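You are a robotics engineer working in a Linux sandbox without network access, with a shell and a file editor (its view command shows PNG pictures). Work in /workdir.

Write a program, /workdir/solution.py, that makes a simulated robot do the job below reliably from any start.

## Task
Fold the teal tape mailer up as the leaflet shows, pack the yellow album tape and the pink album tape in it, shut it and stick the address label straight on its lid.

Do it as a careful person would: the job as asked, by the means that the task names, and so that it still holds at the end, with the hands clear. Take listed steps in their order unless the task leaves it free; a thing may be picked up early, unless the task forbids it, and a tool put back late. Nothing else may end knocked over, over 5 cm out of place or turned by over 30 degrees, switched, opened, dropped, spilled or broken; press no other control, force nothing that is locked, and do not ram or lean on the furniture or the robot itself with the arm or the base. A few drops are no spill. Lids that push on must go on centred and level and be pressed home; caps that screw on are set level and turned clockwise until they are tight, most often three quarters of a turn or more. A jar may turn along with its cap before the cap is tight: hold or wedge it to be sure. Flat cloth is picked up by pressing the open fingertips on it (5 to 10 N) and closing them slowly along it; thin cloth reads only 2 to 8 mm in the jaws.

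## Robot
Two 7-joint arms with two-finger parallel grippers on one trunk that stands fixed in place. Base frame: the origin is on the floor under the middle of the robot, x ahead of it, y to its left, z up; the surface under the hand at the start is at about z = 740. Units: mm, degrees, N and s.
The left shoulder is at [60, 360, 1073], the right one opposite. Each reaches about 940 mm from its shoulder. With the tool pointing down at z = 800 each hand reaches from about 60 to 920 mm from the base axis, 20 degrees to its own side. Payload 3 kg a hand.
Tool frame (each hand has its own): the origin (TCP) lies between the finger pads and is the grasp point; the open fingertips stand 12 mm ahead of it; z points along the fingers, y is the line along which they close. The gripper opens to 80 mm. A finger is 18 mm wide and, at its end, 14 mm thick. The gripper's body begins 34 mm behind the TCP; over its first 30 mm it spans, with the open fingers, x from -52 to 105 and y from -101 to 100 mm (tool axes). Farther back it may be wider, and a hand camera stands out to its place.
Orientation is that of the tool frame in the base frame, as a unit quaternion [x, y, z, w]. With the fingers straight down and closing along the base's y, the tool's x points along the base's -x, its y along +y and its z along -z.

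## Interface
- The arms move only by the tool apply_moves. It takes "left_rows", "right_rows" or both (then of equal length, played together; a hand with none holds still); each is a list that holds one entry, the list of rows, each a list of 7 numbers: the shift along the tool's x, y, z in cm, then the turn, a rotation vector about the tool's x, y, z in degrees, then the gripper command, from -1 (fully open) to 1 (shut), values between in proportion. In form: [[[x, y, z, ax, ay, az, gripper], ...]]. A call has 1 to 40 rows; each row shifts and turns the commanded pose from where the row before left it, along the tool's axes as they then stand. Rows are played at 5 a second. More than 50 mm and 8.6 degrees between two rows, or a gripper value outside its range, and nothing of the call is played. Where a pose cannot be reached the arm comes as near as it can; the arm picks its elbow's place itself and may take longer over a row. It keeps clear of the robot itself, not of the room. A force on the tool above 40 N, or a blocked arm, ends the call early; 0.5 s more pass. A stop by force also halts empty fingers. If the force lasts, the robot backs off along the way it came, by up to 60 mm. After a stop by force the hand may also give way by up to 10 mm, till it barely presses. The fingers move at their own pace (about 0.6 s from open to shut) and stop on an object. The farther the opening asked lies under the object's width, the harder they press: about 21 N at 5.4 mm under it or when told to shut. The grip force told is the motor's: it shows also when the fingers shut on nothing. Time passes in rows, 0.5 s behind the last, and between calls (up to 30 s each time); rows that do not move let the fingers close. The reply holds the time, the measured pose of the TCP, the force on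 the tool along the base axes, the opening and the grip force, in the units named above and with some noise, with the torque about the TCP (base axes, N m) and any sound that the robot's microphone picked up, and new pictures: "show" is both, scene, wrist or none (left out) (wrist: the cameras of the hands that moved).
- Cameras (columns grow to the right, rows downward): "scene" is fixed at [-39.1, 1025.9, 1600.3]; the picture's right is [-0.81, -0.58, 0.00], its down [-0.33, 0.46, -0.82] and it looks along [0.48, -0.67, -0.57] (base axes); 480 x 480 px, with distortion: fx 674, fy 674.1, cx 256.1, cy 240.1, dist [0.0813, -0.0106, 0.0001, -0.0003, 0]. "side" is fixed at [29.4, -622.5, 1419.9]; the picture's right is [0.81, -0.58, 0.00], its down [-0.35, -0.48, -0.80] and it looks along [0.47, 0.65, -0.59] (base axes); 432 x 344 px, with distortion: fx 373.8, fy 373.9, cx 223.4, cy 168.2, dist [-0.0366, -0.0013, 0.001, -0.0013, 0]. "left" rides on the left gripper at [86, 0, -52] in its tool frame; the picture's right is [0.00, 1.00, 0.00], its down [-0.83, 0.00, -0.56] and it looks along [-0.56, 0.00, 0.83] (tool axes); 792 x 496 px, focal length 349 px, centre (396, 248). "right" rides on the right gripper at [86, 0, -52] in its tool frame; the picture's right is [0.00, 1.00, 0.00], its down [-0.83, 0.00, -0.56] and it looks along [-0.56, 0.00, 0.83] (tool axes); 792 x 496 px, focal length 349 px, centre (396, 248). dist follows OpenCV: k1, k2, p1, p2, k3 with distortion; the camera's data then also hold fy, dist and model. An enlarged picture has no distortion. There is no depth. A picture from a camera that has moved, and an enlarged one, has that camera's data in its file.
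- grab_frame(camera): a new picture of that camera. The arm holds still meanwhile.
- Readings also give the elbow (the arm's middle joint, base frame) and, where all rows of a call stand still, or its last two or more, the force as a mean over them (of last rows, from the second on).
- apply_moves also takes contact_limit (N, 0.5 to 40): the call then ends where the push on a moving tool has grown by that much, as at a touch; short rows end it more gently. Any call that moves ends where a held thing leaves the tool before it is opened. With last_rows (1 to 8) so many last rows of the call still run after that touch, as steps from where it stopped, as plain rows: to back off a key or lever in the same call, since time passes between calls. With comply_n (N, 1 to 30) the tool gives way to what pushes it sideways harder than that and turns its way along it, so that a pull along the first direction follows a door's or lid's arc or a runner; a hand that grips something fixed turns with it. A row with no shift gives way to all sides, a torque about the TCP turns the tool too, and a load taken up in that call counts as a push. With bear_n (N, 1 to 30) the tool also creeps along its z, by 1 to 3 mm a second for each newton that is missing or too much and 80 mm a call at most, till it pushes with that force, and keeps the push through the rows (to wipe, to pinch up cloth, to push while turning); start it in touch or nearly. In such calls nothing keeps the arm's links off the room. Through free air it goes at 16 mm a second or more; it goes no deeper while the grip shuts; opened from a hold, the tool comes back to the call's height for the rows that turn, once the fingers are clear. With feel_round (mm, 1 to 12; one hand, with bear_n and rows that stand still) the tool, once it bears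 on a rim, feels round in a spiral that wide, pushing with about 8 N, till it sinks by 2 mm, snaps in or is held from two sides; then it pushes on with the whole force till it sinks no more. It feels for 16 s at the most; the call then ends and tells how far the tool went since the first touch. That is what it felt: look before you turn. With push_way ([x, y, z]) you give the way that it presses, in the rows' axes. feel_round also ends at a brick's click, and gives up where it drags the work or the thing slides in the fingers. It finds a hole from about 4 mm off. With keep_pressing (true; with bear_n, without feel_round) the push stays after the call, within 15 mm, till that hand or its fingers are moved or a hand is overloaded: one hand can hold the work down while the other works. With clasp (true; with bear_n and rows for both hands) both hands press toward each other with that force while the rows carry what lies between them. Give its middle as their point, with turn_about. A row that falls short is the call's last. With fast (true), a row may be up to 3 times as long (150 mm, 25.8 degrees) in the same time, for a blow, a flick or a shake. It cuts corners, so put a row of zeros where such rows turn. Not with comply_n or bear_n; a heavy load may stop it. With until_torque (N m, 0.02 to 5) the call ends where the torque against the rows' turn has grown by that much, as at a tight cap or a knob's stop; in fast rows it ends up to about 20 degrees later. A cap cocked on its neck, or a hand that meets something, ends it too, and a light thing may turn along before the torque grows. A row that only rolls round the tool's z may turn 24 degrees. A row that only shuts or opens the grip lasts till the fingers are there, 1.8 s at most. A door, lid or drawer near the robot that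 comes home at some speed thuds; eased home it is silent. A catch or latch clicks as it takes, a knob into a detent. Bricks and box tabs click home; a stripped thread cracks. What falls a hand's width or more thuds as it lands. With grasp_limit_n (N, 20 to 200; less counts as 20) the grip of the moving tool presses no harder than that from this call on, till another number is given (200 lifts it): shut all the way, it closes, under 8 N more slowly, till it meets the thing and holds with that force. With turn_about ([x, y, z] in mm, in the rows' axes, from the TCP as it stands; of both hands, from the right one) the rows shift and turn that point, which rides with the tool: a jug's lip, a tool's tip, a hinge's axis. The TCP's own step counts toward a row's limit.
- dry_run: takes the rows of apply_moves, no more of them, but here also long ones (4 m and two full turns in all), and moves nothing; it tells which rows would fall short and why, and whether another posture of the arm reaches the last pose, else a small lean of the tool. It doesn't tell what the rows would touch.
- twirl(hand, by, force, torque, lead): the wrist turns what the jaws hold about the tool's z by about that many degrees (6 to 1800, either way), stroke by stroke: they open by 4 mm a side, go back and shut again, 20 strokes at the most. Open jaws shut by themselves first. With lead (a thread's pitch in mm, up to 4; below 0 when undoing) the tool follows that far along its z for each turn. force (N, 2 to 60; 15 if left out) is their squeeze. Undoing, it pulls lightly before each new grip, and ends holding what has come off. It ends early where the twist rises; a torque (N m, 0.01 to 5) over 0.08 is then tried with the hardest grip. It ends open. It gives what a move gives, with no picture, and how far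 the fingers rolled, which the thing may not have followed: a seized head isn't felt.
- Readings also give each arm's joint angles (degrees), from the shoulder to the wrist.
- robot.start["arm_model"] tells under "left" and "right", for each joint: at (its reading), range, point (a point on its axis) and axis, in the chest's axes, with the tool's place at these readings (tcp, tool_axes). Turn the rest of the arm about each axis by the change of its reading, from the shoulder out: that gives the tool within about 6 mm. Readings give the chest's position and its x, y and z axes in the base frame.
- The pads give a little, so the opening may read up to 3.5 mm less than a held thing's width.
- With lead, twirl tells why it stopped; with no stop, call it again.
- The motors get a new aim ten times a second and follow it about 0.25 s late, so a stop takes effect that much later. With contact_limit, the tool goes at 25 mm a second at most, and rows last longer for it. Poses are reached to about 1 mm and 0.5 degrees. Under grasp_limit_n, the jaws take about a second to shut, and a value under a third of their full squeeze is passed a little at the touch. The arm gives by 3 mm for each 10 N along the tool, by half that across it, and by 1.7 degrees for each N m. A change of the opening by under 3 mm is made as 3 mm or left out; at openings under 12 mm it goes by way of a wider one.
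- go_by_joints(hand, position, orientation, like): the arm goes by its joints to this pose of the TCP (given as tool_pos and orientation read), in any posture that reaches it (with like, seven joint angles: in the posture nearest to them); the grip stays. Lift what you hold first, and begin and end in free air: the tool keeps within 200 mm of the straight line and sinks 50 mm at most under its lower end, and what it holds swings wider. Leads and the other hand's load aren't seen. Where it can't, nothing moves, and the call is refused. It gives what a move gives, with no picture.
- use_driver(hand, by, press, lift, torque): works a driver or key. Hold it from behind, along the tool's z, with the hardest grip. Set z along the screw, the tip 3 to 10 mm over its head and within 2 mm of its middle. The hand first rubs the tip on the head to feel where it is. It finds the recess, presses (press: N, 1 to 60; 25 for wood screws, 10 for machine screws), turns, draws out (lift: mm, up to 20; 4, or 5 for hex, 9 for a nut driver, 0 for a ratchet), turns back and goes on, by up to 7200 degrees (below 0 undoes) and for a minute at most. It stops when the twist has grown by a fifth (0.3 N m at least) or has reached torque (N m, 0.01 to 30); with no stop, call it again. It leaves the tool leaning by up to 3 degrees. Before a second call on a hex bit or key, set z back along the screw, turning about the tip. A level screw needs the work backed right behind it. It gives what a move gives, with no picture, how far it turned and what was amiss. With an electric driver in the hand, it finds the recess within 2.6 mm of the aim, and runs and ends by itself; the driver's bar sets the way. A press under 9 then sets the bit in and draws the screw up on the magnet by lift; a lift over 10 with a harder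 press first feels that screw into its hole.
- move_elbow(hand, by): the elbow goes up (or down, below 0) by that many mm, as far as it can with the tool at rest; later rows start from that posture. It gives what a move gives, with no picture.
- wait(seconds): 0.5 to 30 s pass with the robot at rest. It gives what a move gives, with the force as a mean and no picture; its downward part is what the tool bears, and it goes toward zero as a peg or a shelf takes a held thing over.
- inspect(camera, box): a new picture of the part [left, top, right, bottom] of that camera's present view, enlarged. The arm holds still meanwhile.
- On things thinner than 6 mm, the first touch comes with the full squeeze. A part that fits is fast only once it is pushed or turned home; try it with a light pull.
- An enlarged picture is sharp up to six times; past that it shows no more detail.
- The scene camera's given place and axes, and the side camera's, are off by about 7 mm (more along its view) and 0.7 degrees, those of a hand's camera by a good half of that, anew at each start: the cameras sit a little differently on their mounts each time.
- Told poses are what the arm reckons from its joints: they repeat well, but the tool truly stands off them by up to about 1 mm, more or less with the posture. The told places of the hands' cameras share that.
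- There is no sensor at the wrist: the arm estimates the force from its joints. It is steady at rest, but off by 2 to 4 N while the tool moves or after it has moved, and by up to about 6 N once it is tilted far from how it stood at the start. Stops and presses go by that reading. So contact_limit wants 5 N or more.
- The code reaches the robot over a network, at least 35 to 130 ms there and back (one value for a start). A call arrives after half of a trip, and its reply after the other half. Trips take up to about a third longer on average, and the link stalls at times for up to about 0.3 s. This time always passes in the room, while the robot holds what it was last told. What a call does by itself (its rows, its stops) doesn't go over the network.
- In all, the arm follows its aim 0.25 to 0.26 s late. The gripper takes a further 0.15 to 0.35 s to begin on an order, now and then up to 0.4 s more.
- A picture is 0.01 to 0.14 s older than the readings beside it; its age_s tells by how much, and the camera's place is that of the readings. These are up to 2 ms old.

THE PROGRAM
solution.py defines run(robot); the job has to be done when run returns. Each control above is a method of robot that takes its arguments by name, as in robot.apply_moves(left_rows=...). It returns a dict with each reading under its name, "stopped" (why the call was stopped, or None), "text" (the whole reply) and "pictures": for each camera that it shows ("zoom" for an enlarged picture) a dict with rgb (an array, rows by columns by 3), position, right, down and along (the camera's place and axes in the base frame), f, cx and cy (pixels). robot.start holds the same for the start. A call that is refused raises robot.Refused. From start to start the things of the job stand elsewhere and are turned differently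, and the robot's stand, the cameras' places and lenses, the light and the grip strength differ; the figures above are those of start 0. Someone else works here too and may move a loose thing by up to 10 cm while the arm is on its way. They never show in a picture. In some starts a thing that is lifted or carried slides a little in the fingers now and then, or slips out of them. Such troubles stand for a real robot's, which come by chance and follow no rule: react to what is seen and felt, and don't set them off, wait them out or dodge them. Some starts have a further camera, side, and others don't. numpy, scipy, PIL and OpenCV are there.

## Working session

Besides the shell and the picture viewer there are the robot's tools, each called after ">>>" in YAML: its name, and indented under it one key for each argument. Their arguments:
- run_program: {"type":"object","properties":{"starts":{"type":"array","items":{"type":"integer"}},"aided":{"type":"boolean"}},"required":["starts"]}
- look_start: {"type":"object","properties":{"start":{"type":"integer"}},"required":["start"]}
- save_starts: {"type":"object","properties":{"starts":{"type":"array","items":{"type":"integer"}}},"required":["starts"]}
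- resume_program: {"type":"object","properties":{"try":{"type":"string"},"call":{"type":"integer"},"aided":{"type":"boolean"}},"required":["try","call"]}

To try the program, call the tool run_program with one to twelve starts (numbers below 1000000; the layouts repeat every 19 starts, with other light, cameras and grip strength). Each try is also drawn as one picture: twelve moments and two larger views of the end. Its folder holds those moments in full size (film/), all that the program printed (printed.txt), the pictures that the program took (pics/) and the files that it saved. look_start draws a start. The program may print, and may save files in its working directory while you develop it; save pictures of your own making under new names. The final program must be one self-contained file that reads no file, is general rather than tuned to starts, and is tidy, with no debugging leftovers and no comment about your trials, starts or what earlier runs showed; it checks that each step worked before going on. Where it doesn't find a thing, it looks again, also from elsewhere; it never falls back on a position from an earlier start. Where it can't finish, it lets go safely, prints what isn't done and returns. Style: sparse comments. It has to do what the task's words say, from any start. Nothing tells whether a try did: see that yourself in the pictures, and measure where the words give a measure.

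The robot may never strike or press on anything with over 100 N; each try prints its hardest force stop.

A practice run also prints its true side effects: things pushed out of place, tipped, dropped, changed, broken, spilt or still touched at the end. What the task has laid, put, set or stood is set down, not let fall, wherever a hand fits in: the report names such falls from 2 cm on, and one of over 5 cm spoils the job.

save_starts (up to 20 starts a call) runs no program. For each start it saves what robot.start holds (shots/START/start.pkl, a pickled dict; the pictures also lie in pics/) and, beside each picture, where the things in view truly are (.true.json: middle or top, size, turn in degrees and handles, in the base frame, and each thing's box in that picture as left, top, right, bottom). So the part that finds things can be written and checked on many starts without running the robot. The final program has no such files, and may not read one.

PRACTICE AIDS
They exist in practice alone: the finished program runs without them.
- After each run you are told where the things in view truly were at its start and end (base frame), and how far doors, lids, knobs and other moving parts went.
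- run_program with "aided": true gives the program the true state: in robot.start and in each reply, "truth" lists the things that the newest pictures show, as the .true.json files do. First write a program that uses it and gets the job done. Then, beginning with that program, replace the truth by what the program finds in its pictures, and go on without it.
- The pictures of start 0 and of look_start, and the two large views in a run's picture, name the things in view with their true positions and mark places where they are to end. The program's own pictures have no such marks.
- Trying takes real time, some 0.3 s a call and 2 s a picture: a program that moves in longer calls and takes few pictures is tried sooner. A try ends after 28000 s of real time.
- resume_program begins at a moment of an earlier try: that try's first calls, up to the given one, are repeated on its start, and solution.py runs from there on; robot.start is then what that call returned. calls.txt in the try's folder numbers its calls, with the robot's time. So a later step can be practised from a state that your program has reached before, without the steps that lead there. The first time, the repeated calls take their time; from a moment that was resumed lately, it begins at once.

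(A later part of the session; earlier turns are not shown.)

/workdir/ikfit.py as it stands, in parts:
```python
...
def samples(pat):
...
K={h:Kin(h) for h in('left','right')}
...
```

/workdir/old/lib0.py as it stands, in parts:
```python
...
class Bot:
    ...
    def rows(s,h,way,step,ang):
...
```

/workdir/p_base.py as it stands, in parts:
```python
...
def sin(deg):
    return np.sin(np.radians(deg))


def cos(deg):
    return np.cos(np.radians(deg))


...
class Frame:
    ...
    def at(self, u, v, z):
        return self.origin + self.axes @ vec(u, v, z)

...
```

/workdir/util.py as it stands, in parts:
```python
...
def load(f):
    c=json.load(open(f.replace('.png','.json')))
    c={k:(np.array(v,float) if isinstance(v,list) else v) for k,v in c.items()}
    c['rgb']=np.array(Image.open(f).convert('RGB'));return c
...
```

```bash
cd /workdir && cat > ikb.py <<'E'
from ikfit import *
def bfk(k,q):
    n=len(q);M=np.tile(np.eye(3),(n,1,1));t=np.zeros((n,3));P=[];A=[]
    for i in range(7):
        P.append(M@k.P[i]+t);A.append(M@k.A[i]);a=k.A[i];Kx=np.array([[0,-a[2],a[1]],[a[2],0,-a[0]],[-a[1],a[0],0]]);th=np.radians(q[:,i]-k.at[i])[:,None,None]
        Q=np.eye(3)+np.sin(th)*Kx+(1-np.cos(th))*(Kx@Kx);t=t+np.einsum('nij,nj->ni',M,k.P[i]-Q@k.P[i]);M=M@Q
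    return M@k.tcp+t,M@k.T,np.stack(P,1),np.stack(A,1)
def step(k,q,p,M,par,its=3):
    m0,g,pw,wm=par
    for it in range(its):
        x,N,P,A=bfk(k,q);e=np.c_[(p-x)/300,R.from_matrix(M@N.transpose(0,2,1)).as_rotvec()]
        J=np.concatenate([np.cross(A,x[:,None]-P)/300,A],2).transpose(0,2,1)
        lo,hi=q-k.rng[:,0],k.rng[:,1]-q
        Ji=J.transpose(0,2,1)@np.linalg.inv(J@J.transpose(0,2,1)+1e-5*np.eye(6))
        z=g*(np.maximum(0,1-lo/m0)**pw-np.maximum(0,1-hi/m0)**pw)*(it==0)
        d=np.degrees(np.einsum('nij,nj->ni',Ji,e))+z-np.einsum('nij,nj->ni',Ji@J,z)
        q=np.clip(q+d*np.minimum(1,20/np.abs(d).max(1,keepdims=True)),k.rng[:,0],k.rng[:,1])
    return q
def sim(h,S_,par):
    k=K[h];q=np.array([s[2] for s in S_]);n=np.array([len(s[3]) for s in S_]);rows=np.zeros((len(S_),n.max(),7))
    for i,s in enumerate(S_): rows[i,:n[i]]=s[3]
    p,M=bfk(k,q)[:2]
    for i in range(n.max()):
        a=n>i
        for s in(.5,1):
            p1=p+np.einsum('nij,nj->ni',M,rows[:,i,:3])*10*s;M1=M@R.from_rotvec(rows[:,i,3:6]*s,degrees=True).as_matrix()
            q[a]=step(k,q[a],p1[a],M1[a],par)
        p,M=p1,M1
    return np.abs(q-np.array([s[4] for s in S_])).max(1)
if __name__=='__main__':
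    S_=samples('runs/07[58]_*');res=pickle.load(open('/tmp/ikres.pkl','rb'));S_=[s for s,r in zip(S_,res) if r[7].min()<30];print(len(S_))
    for m0 in(12,17,23,30):
        for pw in(1,2):
            o=[]
            for g in(1,3,8,20):
                e=np.concatenate([sim(h,[s for s in S_ if s[1]==h],(m0,g,pw,0)) for h in K]);o.append('%.2f/%d'%(np.log1p(e).mean(),(e>10).sum()))
            print(m0,pw,*o)
E
time python3 ikb.py
```

```text
595
12 1 0.78/27 0.78/23 0.78/22 0.79/28
12 2 0.79/31 0.78/26 0.78/22 0.79/24
17 1 0.78/27 0.76/19 0.74/23 0.78/31
17 2 0.78/27 0.78/25 0.77/22 0.77/28
23 1 0.81/26 0.88/19 1.03/25 1.24/37
23 2 0.78/27 0.78/19 0.80/22 0.90/30
30 1 0.98/26 1.26/17 1.62/62 1.93/179
30 2 0.82/27 0.93/19 1.12/20 1.43/39/workdir/ikb.py:17: RuntimeWarning: divide by zero encountered in divide
  q=np.clip(q+d*np.minimum(1,20/np.abs(d).max(1,keepdims=True)),k.rng[:,0],k.rng[:,1])

real	0m10.698s
user	0m10.610s
sys	0m0.084s
```

```bash
cd /workdir && ls && cat p_base.py
```

```text
card.py
dev.py
e_full.py
e_lock.py
exp.py
fast.py
geo.py
ikb.py
ikfit.py
jl.py
kin.py
lay.py
mk.py
mock.py
mont.py
old
ortho.py
p_base.py
p_job.py
pics
runs
shots
sites.py
solution.py
start0
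util.py
v
import re

import cv2
import numpy as np
from scipy.optimize import least_squares
from scipy.spatial.transform import Rotation

X, Y, Z = np.eye(3)
DOWN = np.diag([-1.0, 1.0, -1.0])
SIDE = {'left': 1, 'right': -1}
OTHER = {'left': 'right', 'right': 'left'}
TABLE = 740.0
ELBOW_OUT = [-35, 69, 72, 132, -85, 63]


def vec(*v):
    return np.array(v, float)


def rot(axis, deg):
    return Rotation.from_rotvec(np.asarray(axis, float) * np.radians(deg)).as_matrix()


def sin(deg):
    return np.sin(np.radians(deg))


def cos(deg):
    return np.cos(np.radians(deg))


class Failed(Exception):
    pass


def to(p=None, M=None, w=None, speed=220, rest=0):
    """A waypoint: place and axes of the tool, opening, mm/s, and rows of rest after it."""
    return p, M, w, speed, rest


def tip(p, M, w=None, speed=220, rest=0):
    """The waypoint that puts the point midway between the fingertips at p."""
    return to(p - 12 * M[:, 2], M, w, speed, rest)


def jaws(w, rest=0):
    return to(w=w, rest=rest)


def across(M, way):
    """The closing direction of the jaws, signed to agree with way."""
    return M[:, 1] * np.sign(M[:, 1] @ way)


def poke(p, push, M, **how):
    """The waypoint at which the side of the shut fingers touches p, pushing along push."""
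    return tip(p - push * (9 * abs(M[:, 0] @ push) + 14 * abs(M[:, 1] @ push)), M, 0, **how)


class Frame:
    """A level frame: u points away from the robot, v to the left (to the right if side is -1)."""

    def __init__(self, origin, yaw, side=1):
        self.origin, self.yaw, self.side = np.array(origin, float), yaw, side
        self.axes = rot(Z, yaw) * [1, side, 1]

    def of(self, hand):
        return Frame(self.origin, self.yaw, SIDE[hand])

    def at(self, u, v, z):
        return self.origin + self.axes @ vec(u, v, z)

    def dir(self, u, v, z):
        return self.axes @ vec(u, v, z)

    def local(self, p):
        return (np.asarray(p, float) - self.origin) @ self.axes

    def tool(self, camera, back=0.0, out=0.0):
        """Fingers down with the camera turned from the front towards +v, the hand leaning towards +u and +v."""
        lean = rot(Y, back) @ rot(X, -self.side * out)
        return rot(Z, self.yaw) @ lean @ rot(Z, -self.side * camera) @ DOWN

    def tip(self, u, v, z, M, w=None, **how):
        return tip(self.at(u, v, z), M, w, **how)

    def press(self, u, v, z, M, w, depth):
        """Waypoints that set the fingertips gently on a surface at height z and press depth mm into it."""
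        p, give = self.at(u, v, z), Z + M[2, 2] * M[:, 2]
        return [tip(p + 9 * Z, M, w, rest=1), tip(p - min(2, depth) * Z, M, speed=14), tip(p - depth * give / give[2], M, speed=25)]


def line(start, way):
    """The poses (place, axes, opening), one for each row, that lead from start through the waypoints."""
    (p, M, gap), poses = start, []
    for q, N, w, speed, rest in way:
        q, N, gap = p if q is None else q, M if N is None else N, gap if w is None else w
        turn = Rotation.from_matrix(M.T @ N).as_rotvec(degrees=True)
        n = max(1, int(np.ceil(max(np.linalg.norm(q - p) * 5 / speed, np.linalg.norm(turn) / 8.4) - 1e-4)))
        poses += [(p + (q - p) * k / n, M @ rot(turn, k / n), gap) for k in range(1, n + 1)]
        poses += poses[-1:] * rest
        p, M = q, N
    return poses


def from_shoulder(hand, p, M):
    """The wrist as seen from its shoulder."""
    return p - 210 * M[:, 2] - vec(60, 360 * SIDE[hand], 1073)


def padded(paths):
    n = max(map(len, paths.values()))
    return {h: path + path[-1:] * (n - len(path)) for h, path in paths.items()}


class Arms:
    """Plays waypoints. goal is where each hand should be, aim where the robot was last told to hold it."""

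    def __init__(self, robot):
        self.robot, self.last, self.heard = robot, robot.start, ''
        self.aim = {h: (*self.pose(h), float(np.clip(self.width(h), 0, 80))) for h in SIDE}
        self.goal = dict(self.aim)

    def pose(self, hand):
        return (np.array(self.last[hand + '_tool_pos'], float),
                Rotation.from_quat(self.last[hand + '_orientation']).as_matrix())

    def fingertips(self, hand):
        p, M = self.pose(hand)
        return p + 12 * M[:, 2]

    def width(self, hand):
        return self.last[hand + '_width']

    def force(self, hand):
        return np.array(self.last.get(hand + '_mean force', self.last[hand + '_force']), float)

    def send(self, paths, **options):
        """One call. Returns the row in which it was stopped, or None."""
        rows = {}
        for h, path in paths.items():
            rows[h + '_rows'] = [[[*map(float, M.T @ (q - p) / 10),
                                   *map(float, Rotation.from_matrix(M.T @ N).as_rotvec(degrees=True)), 1 - gap / 40]
                                  for (p, M, _), (q, N, gap) in zip([self.aim[h]] + path, path)]]
            self.aim[h] = path[-1]
        self.last = self.robot.apply_moves(**rows, **options)
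        lines = self.last['text'].split('\n')
        self.heard += ''.join(t for t in lines if t.startswith('heard'))
        stop = self.last['stopped']
        for h in SIDE:
            if stop or any(t.startswith(h + ' hand out of reach') for t in lines):
                self.aim[h] = (*self.pose(h), self.aim[h][2])
        self.note(lines, stop)  #D
        if stop:
            return int((re.findall(r'row (\d+)', stop) or [len(path)])[0])

    def go(self, ways, **options):
        """Plays waypoints for one or both hands; after a stop it goes on slowly. False if a touch ended the move."""
        ways = {**{h: [to()] for h in SIDE if self.aim[h] is not self.goal[h]}, **ways}
        paths = padded({h: line(self.goal[h], way) for h, way in ways.items()})
        goals, stops, slow = {h: path[-1] for h, path in paths.items()}, 0, 0
        while any(paths.values()):
            paths = padded({h: line(self.aim[h], [to(*pose, speed=20 if i < slow else 245) for i, pose in enumerate(path)])
                            for h, path in paths.items()})
            row = self.send({h: path[:40] for h, path in paths.items()}, **options)
            paths = {h: path[40 if row is None else max(row - 2, 0):] for h, path in paths.items()}
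            stops, slow = stops + (row is not None), 0 if row is None else 3
            if row and ('contact_limit' in options or stops > 1):
                break
            if row:
                paths = {h: paths.get(h) or [goals.get(h, self.goal[h])] for h in SIDE}
                paths = padded(paths)
        self.goal.update({h: self.aim[h] for h in paths})
        touched = stops > 0 and 'contact_limit' in options
        if not touched and any(np.linalg.norm(self.aim[h][0] - goal[0]) > 20 for h, goal in goals.items()):
            raise Failed(self.last['stopped'] or 'a hand did not get to its place')
        return not touched

    def travel(self, hand, *way):
        """The same way through free air, bowed forward where the wrist would come too near the shoulder."""
        bowed = []
        for p, M, gap in line(self.goal[hand], way)[:-1]:
            x, y, z = from_shoulder(hand, p, M)
            bowed.append(to(p + X * max(0, np.sqrt(max(285 ** 2 - y * y - z * z, 0)) - abs(x)), M, gap, 245))
        return bowed + [way[-1]]

    def wait(self, seconds):
        self.last = self.robot.wait(seconds=seconds)

    def elbow_out(self, hand, waypoint, camera):
        """Goes to a waypoint in the posture that keeps the forearm out of the other arm's way."""
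        p, M = waypoint[:2]
        self.last = self.robot.go_by_joints(hand=hand, position=p.tolist(), like=ELBOW_OUT + [93 - camera],
                                            orientation=Rotation.from_matrix(M).as_quat().tolist())
        self.aim[hand] = self.goal[hand] = p, M, self.aim[hand][2]
```

```bash
cd /workdir && cat p_job.py
```

```text
class Pinch:
    """A grip on the front wall, up mm above its crease and v mm from its middle."""

    def __init__(self, frame, up, v, out=0):
        self.frame, self.up, self.v, self.out, self.lean = frame, up, v, out, 0

    def at(self, tilt=0, lean=0, dz=0, inward=0, **how):
        """The floor is tipped up about its back crease by tilt; the wall leans from the vertical by lean."""
        f, r = self.frame, 113 - inward
        crease = f.at(56.5 - r * cos(tilt), self.v, 1.4 + r * sin(tilt))
        return tip(crease + (self.up + dz) * f.dir(sin(lean), 0, cos(lean)), f.tool(90, lean, self.out), **how)


class Job:
    def __init__(self, robot):
        self.robot, self.arms = robot, Arms(robot)
        self.go, self.wait = self.arms.go, self.arms.wait
        self.box = self.pinch = None

    def park(self, hand, *first):
        f = self.box.of(hand)
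        return [*first, f.tip(-10, 270, 240, f.tool(40, 0, 15))]

    # ---- front and back wall

    def take_front_wall(self, A, B):
        """A holds the blank down while B lifts its front edge and takes it between the jaws."""
        a, b = self.box.of(A), self.box.of(B)
        MA, MB, ahead = a.tool(0, 30), b.tool(90), b.dir(1, 0, 0)

        def edge(t, r, v):
            return b.at(56.5 - r * cos(t), v, r * sin(t))

        def shove(t, lean, speed):
            M = b.tool(90, lean)
            return tip(edge(t, 167.5 + t / 20, 25) - 14 * across(M, ahead), M, speed=speed)

        def pad(p, lean, w, deep=0, **how):
            M = b.tool(90, lean)
            return tip(p + across(M, ahead) * w / 2 + deep * M[:, 2], M, w, **how)

        self.go({A: [a.tip(100, 22, 40, MA, 80)] + a.press(100, 22, 7.3, MA, 80, 8),
                 B: [b.tip(-140, 25, 120, b.tool(60), 0), b.tip(-140, 25, 30, MB)]})
        self.tell('hold', A)  #D
        self.go({B: b.press(-137, 25, 0, MB, 0, 1) + [b.tip(-125, 25, -0.3, MB, speed=12)]})
        self.tell('push', B)  #D
        self.go({B: [shove(3, 0, 12), shove(10, 0, 40), shove(20, -6, 60), shove(30, -12, 60)]})
        self.tell('shove', B)  #D
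        self.wait(2)
        self.go({B: [b.tip(-140, 25, 60, b.tool(90, -12), speed=100), pad(b.at(-132, 60, 45), -15, 44),
                     pad(b.at(-130, 60, 7), -15, 44, speed=80)]})
        self.tell('hop', B)  #D
        top = edge(40, 172, 60)
        self.go({B: [pad(b.at(-114, 60, 7), -15, 44, speed=30)]
                 + [pad(edge(t, 172, 60), lean, 44, 10, speed=60) for t, lean in ((12, -18), (22, -24), (32, -30), (40, -35))]})
        self.tell('scoop', B)  #D
        self.go({B: [pad(top, -35, 40, 24, speed=40), pad(top, -35, 20, 24), pad(edge(40, 171, 60), -35, 0, 24, speed=15, rest=3)]})
        self.tell('pinch', A, B)  #D
        self.expect_grip(B, 1.5, 5, 'the front wall')
        pinch = Pinch(b, 40, 60)
        self.go({B: [pinch.at(t, lean, speed=80) for t, lean in ((22, -25), (12, -12), (6, 0))]})
        self.go({B: [pinch.at(dz=-15, speed=12)]}, contact_limit=6)
        pinch.up = b.local(self.arms.fingertips(B))[2] - 0.4
        if 'MOCK' in globals(): pinch.up = 33  #D
        self.tell('stood', A, B)  #D
        self.go({A: [a.tip(105, 22, 40, MA), a.tip(60, 140, 150, a.tool(30))], B: [pinch.at(dz=2)]})
        self.pinch = pinch

    def expect_grip(self, hand, least, most, what):
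        if 'MOCK' in globals(): return  #D
        if not least <= self.arms.width(hand) <= most:
            raise Failed(f'{what} is not in the {hand} hand')

    def site(self, worker=None):
        """Where the box is folded: on the table, in the free lane, and not too near the working hand's shoulder."""
        x = max(self.edge + 72, min(465 if worker else 440, self.edge + 165))
        if worker == 'right':
            x = max(x, 125 + np.sqrt(max(312 ** 2 - (160 + self.lane) ** 2, 0)))
        return Frame((x, self.lane, TABLE), 0)

    def slide(self, hand, site):
        """The hand on the front wall draws the box to this site."""
        if np.linalg.norm(site.origin - self.box.origin) + abs(site.yaw - self.box.yaw) > 1:
            pinch = self.pinch
            way = [pinch.at(lean=pinch.lean, dz=2)]
            self.box, pinch.frame = site, site.of(hand)
            self.go({hand: way + [pinch.at(lean=pinch.lean, dz=2, speed=80), pinch.at(lean=pinch.lean)]})
            self.tell('slid', hand)  #D

    def crease_back_wall(self, A, B):
        """Turns the floor over like a page while A holds the lid down, so that the back wall stays up after."""
        a, pinch = self.box.of(A), self.pinch
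        M = a.tool(10, 10)
        self.go({A: [a.tip(150, 60, 120, M, 50), a.tip(210, 35, 50, M)] + a.press(210, 35, 7.3, M, 50, 7)})
        self.tell('lid', A)  #D
        self.go({B: [pinch.at(t, lean, speed=90) for t, lean in
                     ((10, 0), (25, 0), (40, 0), (55, -5), (70, -10), (85, -18), (100, -22))]
                 + [pinch.at(100, -22, inward=5, speed=20)]})
        self.tell('T100', B)  #D
        self.go({A: [a.tip(215, 40, 40, M), a.tip(215, 60, 290, M), a.tip(150, 200, 290, M), a.tip(10, 260, 280, a.tool(45))]})
        self.tell('off', B)  #D
        self.go({B: [pinch.at(t, lean, inward=d, speed=90) for t, lean, d in
                     ((105, -13, 4), (112, -5, 3), (118, 2, 4), (125, 10, 3), (131, 14, 4), (138, 22, 3))]})
        self.tell('T138', B)  #D
        self.wait(5)
        self.go({B: [pinch.at(t, lean, speed=120) for t, lean in
                     ((120, 0), (100, -20), (80, -30), (60, -30), (40, -22), (20, -10), (4, 0))] + [pinch.at(speed=15)]})
        self.tell('turned', B)  #D

    def hand_over(self, hand, up, v, out, then_lean):
        """The free hand takes the front wall and the other one lets go of it."""
        other = OTHER[hand]
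        f, g = self.box.of(hand), self.box.of(other)
        self.pinch = pinch = Pinch(f, up, v, out)
        self.go({hand: [f.tip(-56.5, v + 28, 105, f.tool(90, 0, out), 24), pinch.at(dz=45),
                        pinch.at(lean=-3, speed=80), jaws(0, rest=3)]})
        self.tell('take', hand, other)  #D
        self.expect_grip(hand, 1.5, 5, 'the front wall')
        p, M, _ = self.arms.goal[other]
        self.go({other: [jaws(17, rest=1), to(p - 65 * M[:, 2]), g.tip(-30, 130, 120, g.tool(0, 0, 20), 0)],
                 hand: [to(rest=3), pinch.at(lean=then_lean, dz=-1)]})
        self.pinch.lean = then_lean
        self.tell('handed', hand)  #D

    # ---- ears and side walls

    def push_ear(self, f, end, angle, M, r=30, wall=90):
        """The waypoint that holds an ear of the front (end 1) or back wall (end -1) folded in by angle."""
        up, inward, side = f.dir(-end * cos(wall), 0, sin(wall)), f.dir(end * sin(wall), 0, cos(wall)), f.dir(0, 1, 0)
        along, push = side * cos(angle) + inward * sin(angle), inward * cos(angle) - side * sin(angle)
        return poke(f.at(-end * 56.5, 84, 1.4) + 38 * up + r * along - 1.4 * push, push, M, speed=70)

    def fold_back_ear(self, hand):
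        f = self.box.of(hand)
        M, N = f.tool(0, 0, 20), f.tool(50, -15, 35)

        def outer(u, v, z, w=80, **how):
            return tip(f.at(u, v, z) - (w / 2 + 7) * across(N, f.dir(1, 1, 0)), N, w, **how)

        self.go({hand: [outer(30, 140, 120), outer(55, 145, 62), outer(100, 146, 56), outer(100, 130, 32, speed=100)]})
        self.tell('be', hand)  #D
        self.go({hand: [outer(72, 130, 32, speed=70), outer(52, 127, 32, speed=70), outer(36, 120, 33, 70, speed=70),
                        outer(26, 110, 34, 60, speed=70)]})
        self.tell('be1', hand)  #D
        self.go({hand: [outer(26, 130, 45, 60), outer(22, 145, 85, 60), f.tip(35, 155, 85, f.tool(0, -10), 0),
                        f.tip(44, 150, 44, f.tool(0, -10), speed=120)]
                 + [self.push_ear(f, -1, angle, f.tool(0, lean, out), wall=wall)
                    for angle, lean, out, wall in ((45, -12, 4, 80), (90, -12, 14, 82), (140, -10, 20, 78))]})
        self.tell('be140', hand)  #D
        self.wait(3)
        self.go({hand: [f.tip(10, 85, 45, M, speed=120), f.tip(0, 110, 90, M)]})
        self.tell('bef', hand)  #D

    def fold_front_ear(self, hand, most):
        f = self.box.of(hand)
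        M = f.tool(0, 0, 20)
        self.go({hand: [f.tip(-82, 122, 100, f.tool(10, 6, 8), 0), f.tip(-80, 119, 42, f.tool(10, 6, 8), speed=120)]
                 + [self.push_ear(f, 1, angle, f.tool(0, back, out), 35) for angle, back, out in ((10, 6, 8), (45, 3, 12), (90, 0, 20))]
                 + [self.push_ear(f, 1, most, M)]})
        self.tell('fe', hand)  #D
        self.wait(3)
        self.go({hand: [f.tip(-15, 85, 45, M, speed=120), f.tip(0, 110, 90, M)]})
        self.tell('fef', hand)  #D

    def raise_side(self, hand, tilt, sag):
        """The other hand tips the box back so that a finger gets under the side flap and can fold it up."""
        f, other, pinch = self.box.of(hand), OTHER[hand], self.pinch
        normal = f.dir(sin(tilt), 0, cos(tilt))
        start = f.at(56.5 - 108.5 * cos(tilt), 88, 1.4 + 108.5 * sin(tilt))

        def under(angle, out, deep=18, **how):
            M = f.tool(25, tilt - 49, out)
            p = start + 96 * (f.dir(0, cos(angle), 0) + sin(angle) * normal)
            push = f.dir(0, -sin(angle), 0) + cos(angle) * normal
            push -= M[:, 2] * (push @ M[:, 2])
            push /= np.linalg.norm(push)
            return poke(p + deep * M[:, 2] - 2 * push, push, M, **how)

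        def tipped(t):
            return pinch.at(t, t - sag * min(1, (t + 20) / 55), dz=-2 * (t == 0), speed=70)

        self.go({hand: [f.tip(-20, 160, 160, f.tool(20, 0, -5), 0), under(-5, -10, -40)], other: [tipped(t) for t in (17, 35, tilt)]})
        self.tell('tilt', hand, other)  #D
        self.go({hand: [under(-5, -10, -15), under(-5, -10, speed=80)] + [under(angle, out, speed=70) for angle, out in
                        ((10, -8), (25, 0), (45, 8), (65, 15), (80, 18), (92, 20), (100, 20))]})
        self.tell('l100', hand)  #D
        self.wait(2)
        self.go({hand: [under(70, 15), under(45, 8), under(40, 8, -20), f.tip(-20, 195, 160, f.tool(10))]})
        self.go({other: [tipped(t) for t in (35, 17, 3, 0)]})
        self.tell('flat', hand, other)  #D

    def square_walls(self, hand):
        """Stands the back wall upright; the holding hand then rests on its ear and keeps it so."""
        f, other = self.box.of(hand), OTHER[hand]
        M = f.tool(0)

        def behind(angle, r=203, **how):
            return f.tip(65.5 + r * cos(angle), 30, 1.4 + r * sin(angle), M, 0, **how)

        self.go({hand: [f.tip(0, 120, 260, M, 0), behind(65, 275), behind(50, 240), behind(50)]
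                 + [behind(angle, speed=150) for angle in (60, 70, 80, 90)] + [behind(97, speed=100)],
                 other: [self.pinch.at(lean=-8, speed=50)]})
        self.tell('u97', hand, other)  #D
        self.go({other: [self.pinch.at(lean=lean, speed=10, rest=2) for lean in (0, 4, 7)]})
        self.tell('lean7', other)  #D
        self.go({hand: [behind(85), behind(80, 260), f.tip(0, 150, 260, M), f.tip(0, 200, 150, f.tool(0, 0, 10))]})
        self.tell('square', other)  #D

    def roll_side(self, hand):
        """Rolls the side flap up, over the ears and down inside."""
        f = self.box.of(hand)

        def inner(v, z, w, out=10, **how):
            M = f.tool(0, 0, out)
            return tip(f.at(0, v, z) + (w / 2 + 7) * across(M, f.dir(0, 1, 0)), M, w, **how)

        self.go({hand: [inner(200, 110, 0, 0), inner(192, 76, 0, 0), inner(169, 88, 0, 5, speed=80), inner(150, 101, 14, speed=60),
                        inner(132, 109, 25, speed=60), inner(114, 113, 36, speed=50, rest=1), inner(98, 114, 36, speed=40)]})
        self.tell('r90', hand)  #D
        self.go({hand: [inner(*c, speed=35, rest=1) for c in ((86, 108, 36), (77, 96, 36), (63, 85, 36), (52, 68, 36, 8),
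                                                              (47, 47, 39, 4), (50, 36, 36, 0), (52, 23, 36, -5))]})
        self.tell('hooked', hand)  #D
        self.mark('hooked' + hand)  #D
        self.lock_side(hand)

    def lock_side(self, hand):
        """A rolling squeeze brings the tabs over their slots; the inner finger keeps them there while the palm presses."""
        f, other = self.box.of(hand), OTHER[hand]

        def astride(v, out, z=24, w=None, speed=10, rest=0):
            return f.tip(0, v, z, f.tool(0, 0, out), w, speed=speed, rest=rest)

        self.arms.heard = ''
        for attempt in range(5):
            self.go({hand: [astride(79, -5, w=0, speed=25, rest=3), astride(82, -3), astride(83, 0, rest=2), astride(84, 6, rest=2)]})
            self.tell('sq', hand)  #D
            self.go({hand: [astride(85, 0, rest=3)], other: [self.pinch.at(dz=-1, speed=10)]})
            self.tell('sq0', hand)  #D
            if self.arms.width(hand) < 11:
                self.go({hand: [jaws(14, rest=2), astride(93 + attempt, -2, rest=2), astride(93 + attempt, -2, 12, rest=3)]})
                self.tell('press', hand)  #D
            if self.arms.heard.count('click') >= 2 or 'MOCK' in globals():
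                self.go({hand: [astride(86, 0, 21, 20, 20), astride(85, 0, 90, speed=80)]})
                return
            self.go({hand: [astride(83, 0, w=22, speed=20), astride(80, -5, speed=20)]})
        raise Failed(f'the tabs of the {hand} wall are not home')

    def erect(self):
        A = self.holder
        B = OTHER[A]
        self.take_front_wall(A, B)
        self.slide(B, self.site())
        self.mark('slid')  #D
        self.crease_back_wall(A, B)
        self.mark('turned')  #D
        self.sides()

    def sides(self):
        A = self.holder
        B = OTHER[A]
        self.fold_back_ear(A)
        self.hand_over(A, 23, 69, 22, -10)
        self.mark('handed')  #D
        self.slide(A, self.site(B))
        self.fold_back_ear(B)
        self.fold_front_ear(B, 150)
        self.raise_side(B, 44, 25)
        self.mark('raised')  #D
        self.square_walls(B)
        self.roll_side(B)
        self.mark('first')  #D
        self.hand_over(B, 40, 56, 25, -3)
        self.slide(B, self.site(A))
        self.fold_front_ear(A, 155)
        self.raise_side(A, 39, 6)
        self.pinch.lean = -1
        self.go({B: [self.pinch.at(lean=-1, dz=-2, speed=20)]})
        self.mark('raised2')  #D
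        self.roll_side(A)
        self.go({A: self.park(A)})
        self.slide(B, Frame((self.site().origin[0], max(self.lane + 25, -45), TABLE), 0))
        p, M, _ = self.arms.goal[B]
        self.go({B: self.park(B, jaws(17, rest=1), to(p - 65 * M[:, 2]))})
        self.tell('tray')  #D
        self.mark('tray')  #D

    # ---- tapes

    def pack(self, tape, floor, foot, lean):
        """Takes a standing tape by its faces and lays it in the box, lowering its foot first."""
        hand = 'right'
        f, b = Frame(tape.origin, 0, -1), self.box.of(hand)
        M, N = f.tool((tape.yaw + 200) % 180 - 20), b.tool(90, -lean)
        above = f.tip(-np.clip(tape.origin[0] - self.edge - 170, 0, 35), 0, 150, M, speed=150)
        gate = b.tip(min(-40, self.edge + 190 - b.origin[0]), 170, 170, b.tool(80), speed=150)

        def over(d, low=0, **how):
            return b.tip(foot + (8.5 + low) * cos(lean) - (56 + d) * sin(lean), 0,
                         floor + (8.5 + low) * sin(lean) + (56 + d) * cos(lean), N, **how)

        self.go({hand: self.arms.travel(hand, jaws(45), gate, above) + [f.tip(0, 0, 97, M, speed=100, rest=1),
                                                                        f.tip(0, 0, 64, M, speed=60), jaws(0, rest=4)]})
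        self.tell('tape', hand)  #D
        self.expect_grip(hand, 13, 19, 'the tape')
        self.go({hand: [f.tip(0, 0, 95, M, speed=60), above]})
        self.go({hand: self.arms.travel(hand, gate, b.tip(-45, 40, 170, b.tool(90, -15), speed=150), over(110, speed=150))
                 + [over(15, speed=120), over(1, speed=30, rest=1)]})
        self.tell('in', hand)  #D
        self.go({hand: [jaws(26), over(1, 3, speed=20, rest=2), over(25, 3, speed=25), over(110),
                        b.tip(-45, 40, 170, b.tool(90, -15))]})
        self.tell('out', hand)  #D

    # ---- wings, tuck flap and lid

    def steady(self, hand):
        f = self.box.of(hand)
        M = f.tool(0, -22)
        self.go({hand: [f.tip(-40, 110, 160, f.tool(0, -10), 30), f.tip(-50, 84.7, 85, M), f.tip(-34, 84.7, 40, M, speed=80), jaws(0, rest=3)]})
        self.tell('steady', hand)  #D
        self.expect_grip(hand, 7, 12, 'the side wall')

    def unsteady(self, hand):
        f = self.box.of(hand)
        M = f.tool(0, -22)
        self.go({hand: [f.tip(-34, 84.7, 40, M, speed=60, rest=1), jaws(26, rest=1), f.tip(-50, 84.7, 90, M), f.tip(-40, 150, 170, f.tool(0, -5))]})

    def fold_wing(self, hand):
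        f = self.box.of(hand)
        clear = f.tip(0, 150, 220, f.tool(80, 0, 15), 20)

        def front(u, v, out, w=50, z=126, speed=60):
            return f.tip(u + w / 2, v, z, f.tool(90, 0, out), w, speed=speed)

        self.go({hand: [clear, front(40, 116, 15, 20, 190, 220), front(90, 116, 15, 20, 180, 220), front(90, 114, 15, 20, 134, 150),
                        front(72, 114, 15, 24, 134), front(52, 114, 22, 36, 132), front(36, 106, 34), front(26, 86, 48),
                        front(26, 70, 56), front(30, 58, 60)]})
        self.tell('wing', hand)  #D
        self.go({hand: [jaws(30), jaws(14), jaws(8, rest=3)]})
        self.tell('wsq', hand)  #D
        self.wait(3)
        self.go({hand: [jaws(50, rest=1), front(28, 85, 50, speed=80), front(20, 112, 30), front(0, 125, 15, z=170, speed=220), clear]})
        self.tell('woff', hand)  #D

    def crease_tuck(self, hand):
        f = self.box.of(hand)

        def palm(u, z, **how):
            return f.tip(u, 30, z - 46, f.tool(90), 80, **how)

        def held(angle, w=None, **how):
            return f.tip(56.5 - 18 * sin(angle), 30, 172 + 18 * cos(angle), f.tool(90, -angle), w, **how)

        self.go({hand: [palm(-20, 300), palm(54, 300), held(0, speed=120), jaws(0, rest=4)]})
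        self.tell('tuck', hand)  #D
        self.expect_grip(hand, 1.5, 5, 'the tuck flap')
        self.go({hand: [held(angle, speed=60) for angle in (20, 40, 58)] + [to(rest=7), held(35), held(25, 40), jaws(80, rest=1),
                                                                           palm(52, 232, speed=100)]})
        self.tell('bent', hand)  #D
        self.go({hand: [palm(u, z, speed=25) for u, z in ((50, 222), (38, 213), (27, 199), (20, 176))]})
        self.tell('palm', hand)  #D
        self.wait(2)
        self.go({hand: [palm(18, 290, speed=120)]})
        self.tell('creased', hand)  #D

    def shut_lid(self, hand):
        """One open finger brings the lid down while the other keeps the tuck flap bent until it is inside."""
        f, other = self.box.of(hand), OTHER[hand]
        g = self.box.of(other)
        N = g.tool(90, 0, 43)

        def skewed(gap, lean):
            return f.tool(102.7 - np.degrees(np.arccos(gap / 82)), lean)

        def cage(lid, tuck, gap, up=0, **how):
            t, lean = lid + tuck, 30 - lid
            p = f.at(56.5 - 110 * sin(lid) - 31 * sin(t) + 1.4 * cos(t), 28, 62 + up + 110 * cos(lid) + 31 * cos(t) + 1.4 * sin(t))
            return tip(p + gap / 2 * f.dir(cos(lean), 0, -sin(lean)), skewed(gap, lean), 80, **how)

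        def on_lid(lid, lean, gap, deep=0):
            p = f.at(56.5 - 82 * sin(lid) + 1.4 * cos(lid), 28, 62 + 82 * cos(lid) + 1.4 * sin(lid) - deep)
            return tip(p - gap / 2 * f.dir(cos(lean), 0, -sin(lean)), skewed(gap, lean), 80, speed=40)

        self.go({other: [g.tip(-20, 170, 170, g.tool(70, 0, 30), 80), g.tip(0, 110, 110, N)] + g.press(0, 90, 64.3, N, 80, 10)})
        self.tell('lean', other)  #D
        self.go({hand: [cage(0, 35, 52, up=35), cage(0, 35, 52, speed=80)] + [cage(*c, speed=60) for c in (
            (0, 50, 52), (0, 70, 52), (0, 85, 46), (8, 90, 38), (16, 92, 35), (24, 94, 35), (32, 96, 35), (40, 99, 35), (48, 106, 35))]})
        self.tell('c48', hand)  #D
        self.go({hand: [cage(lid, 111, 36, speed=60) for lid in (55, 62, 68)]})
        self.tell('c68', hand)  #D
        self.go({hand: [on_lid(*c) for c in ((70, -22, 42), (74, -10, 48), (82, 0, 52), (90, 4, 52), (90, 4, 52, 4), (90, 4, 52, 8))]})
        self.tell('shut', hand)  #D
        self.wait(4)
        self.go({hand: self.park(hand, on_lid(90, 4, 52, -30), f.tip(-10, 60, 170, f.tool(50))),
                 other: self.park(other, g.tip(0, 110, 100, N, speed=60), g.tip(-20, 170, 200, g.tool(70, 0, 20)))})
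        self.tell('closed')  #D

    def close(self):
        self.go({'right': self.park('right')})
        self.steady('left')
        self.fold_wing('right')
        self.unsteady('left')
        self.steady('right')
        self.fold_wing('left')
        self.mark('wings')  #D
        self.crease_tuck('left')
        self.box = Frame((self.box.origin[0], max(self.lane - 80, self.rack[1] + 300, -45), TABLE), 0)
        self.unsteady('right')
        self.mark('tuck')  #D
        self.shut_lid('left')
        self.mark('closed')  #D

    # ---- label

    def label_tool(self, f, bend=60):
        """Jaws astride the label's first third when it is bent up, the hand leaning sideways by the skew."""
        return rot(f.dir(sin(bend), 0, cos(bend)), -self.skew) @ f.tool(90, bend - 90)

    def peel_label(self, f):
        hand = 'left'

        def under(u, z, w=80, **how):
            M = self.label_tool(f)
            return tip(f.at(u, 0, z) + w / 2 * across(M, Z), M, w, **how)

        def room(skew):
            self.skew = skew
            return np.linalg.norm(from_shoulder(hand, *under(-33, 70)[:2]))

        self.skew = max(range(-55, 56, 5), key=lambda skew: min(room(skew), 295) - abs(skew) / 20)
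        M = self.label_tool(f)
        self.tell(f'skew{self.skew}')  #D
        self.go({hand: self.arms.travel(hand, f.tip(0, 0, 200, f.tool(60), 80), under(-50, 130))
                 + [under(-62, 90), under(-50, 58, speed=100), under(-36, 52, speed=60, rest=1)]})
        self.tell('lab', hand)  #D
        self.go({hand: [under(u, z, speed=30) for u, z in ((-33, 70), (-28, 80), (-24, 85))] + [under(-23, 86, 12, speed=45)]})
        self.tell('labup', hand)  #D
        self.go({hand: [under(-22, 87, 0, speed=20, rest=4)]})
        self.tell('labpinch', hand)  #D
        self.go({hand: [f.tip(u, 0, z, M, speed=40) for u, z in ((-18, 105), (-10, 125), (-6, 150))] + [f.tip(-6, 0, 185, M)]})
        self.tell('peeled', hand)  #D

    def stick_label(self):
        """Lays the label on from its far end; the right hand holds the box while the finger comes off the glue."""
        hand = 'left'
        f, g = Frame(self.box.at(-1, -18.5, 61.5), self.box.yaw), self.box.of('right')
        M, N, flat = self.label_tool(f, 45), g.tool(125, 15, 42), f.tool(0)
        touch = 62 + 9 * abs(N[2, 0]) + 14 * abs(N[2, 1])
        self.go({hand: self.arms.travel(hand, f.tip(-5, 0, 120, M, speed=150)) + [f.tip(-5, 0, 66, M, speed=80, rest=1)]})
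        self.go({hand: [f.tip(u, 0, z, M, speed=30, rest=1) for u, z in ((-6, 59), (-11, 51), (-17.5, 32), (-25, 11))]})
        self.tell('laid', hand)  #D
        self.mark('laid')  #D
        self.go({'right': [g.tip(35, 190, 130, g.tool(100, 0, 35), 0), g.tip(42, 100, 100, N)] + g.press(32, 68, touch, N, 0, 5)})
        self.tell('labhold', 'right')  #D
        self.go({hand: [f.tip(-18, 0, 18, M, 20, speed=14, rest=1), f.tip(-34, 0, 18, M, speed=20, rest=1),
                        f.tip(-60, 0, 22, M, speed=40), f.tip(-75, 10, 60, M)]})
        self.tell('away', hand)  #D
        self.go({'right': self.park('right', g.tip(42, 100, 100, N, speed=80), g.tip(35, 190, 130, g.tool(100, 0, 35)))})
        way = self.arms.travel(hand, f.tip(-50, 10, 80, M), f.tip(30, 0, 60, flat, 0))
        for u in (30, 0, -30):
            way += f.press(u, 0, 0, flat, 0, 4) + [to(rest=2), f.tip(u, 0, 12, flat, speed=60)]
        self.go({hand: way + [f.tip(0, 0, 100, flat)]})
        self.tell('stuck', hand)  #D
```

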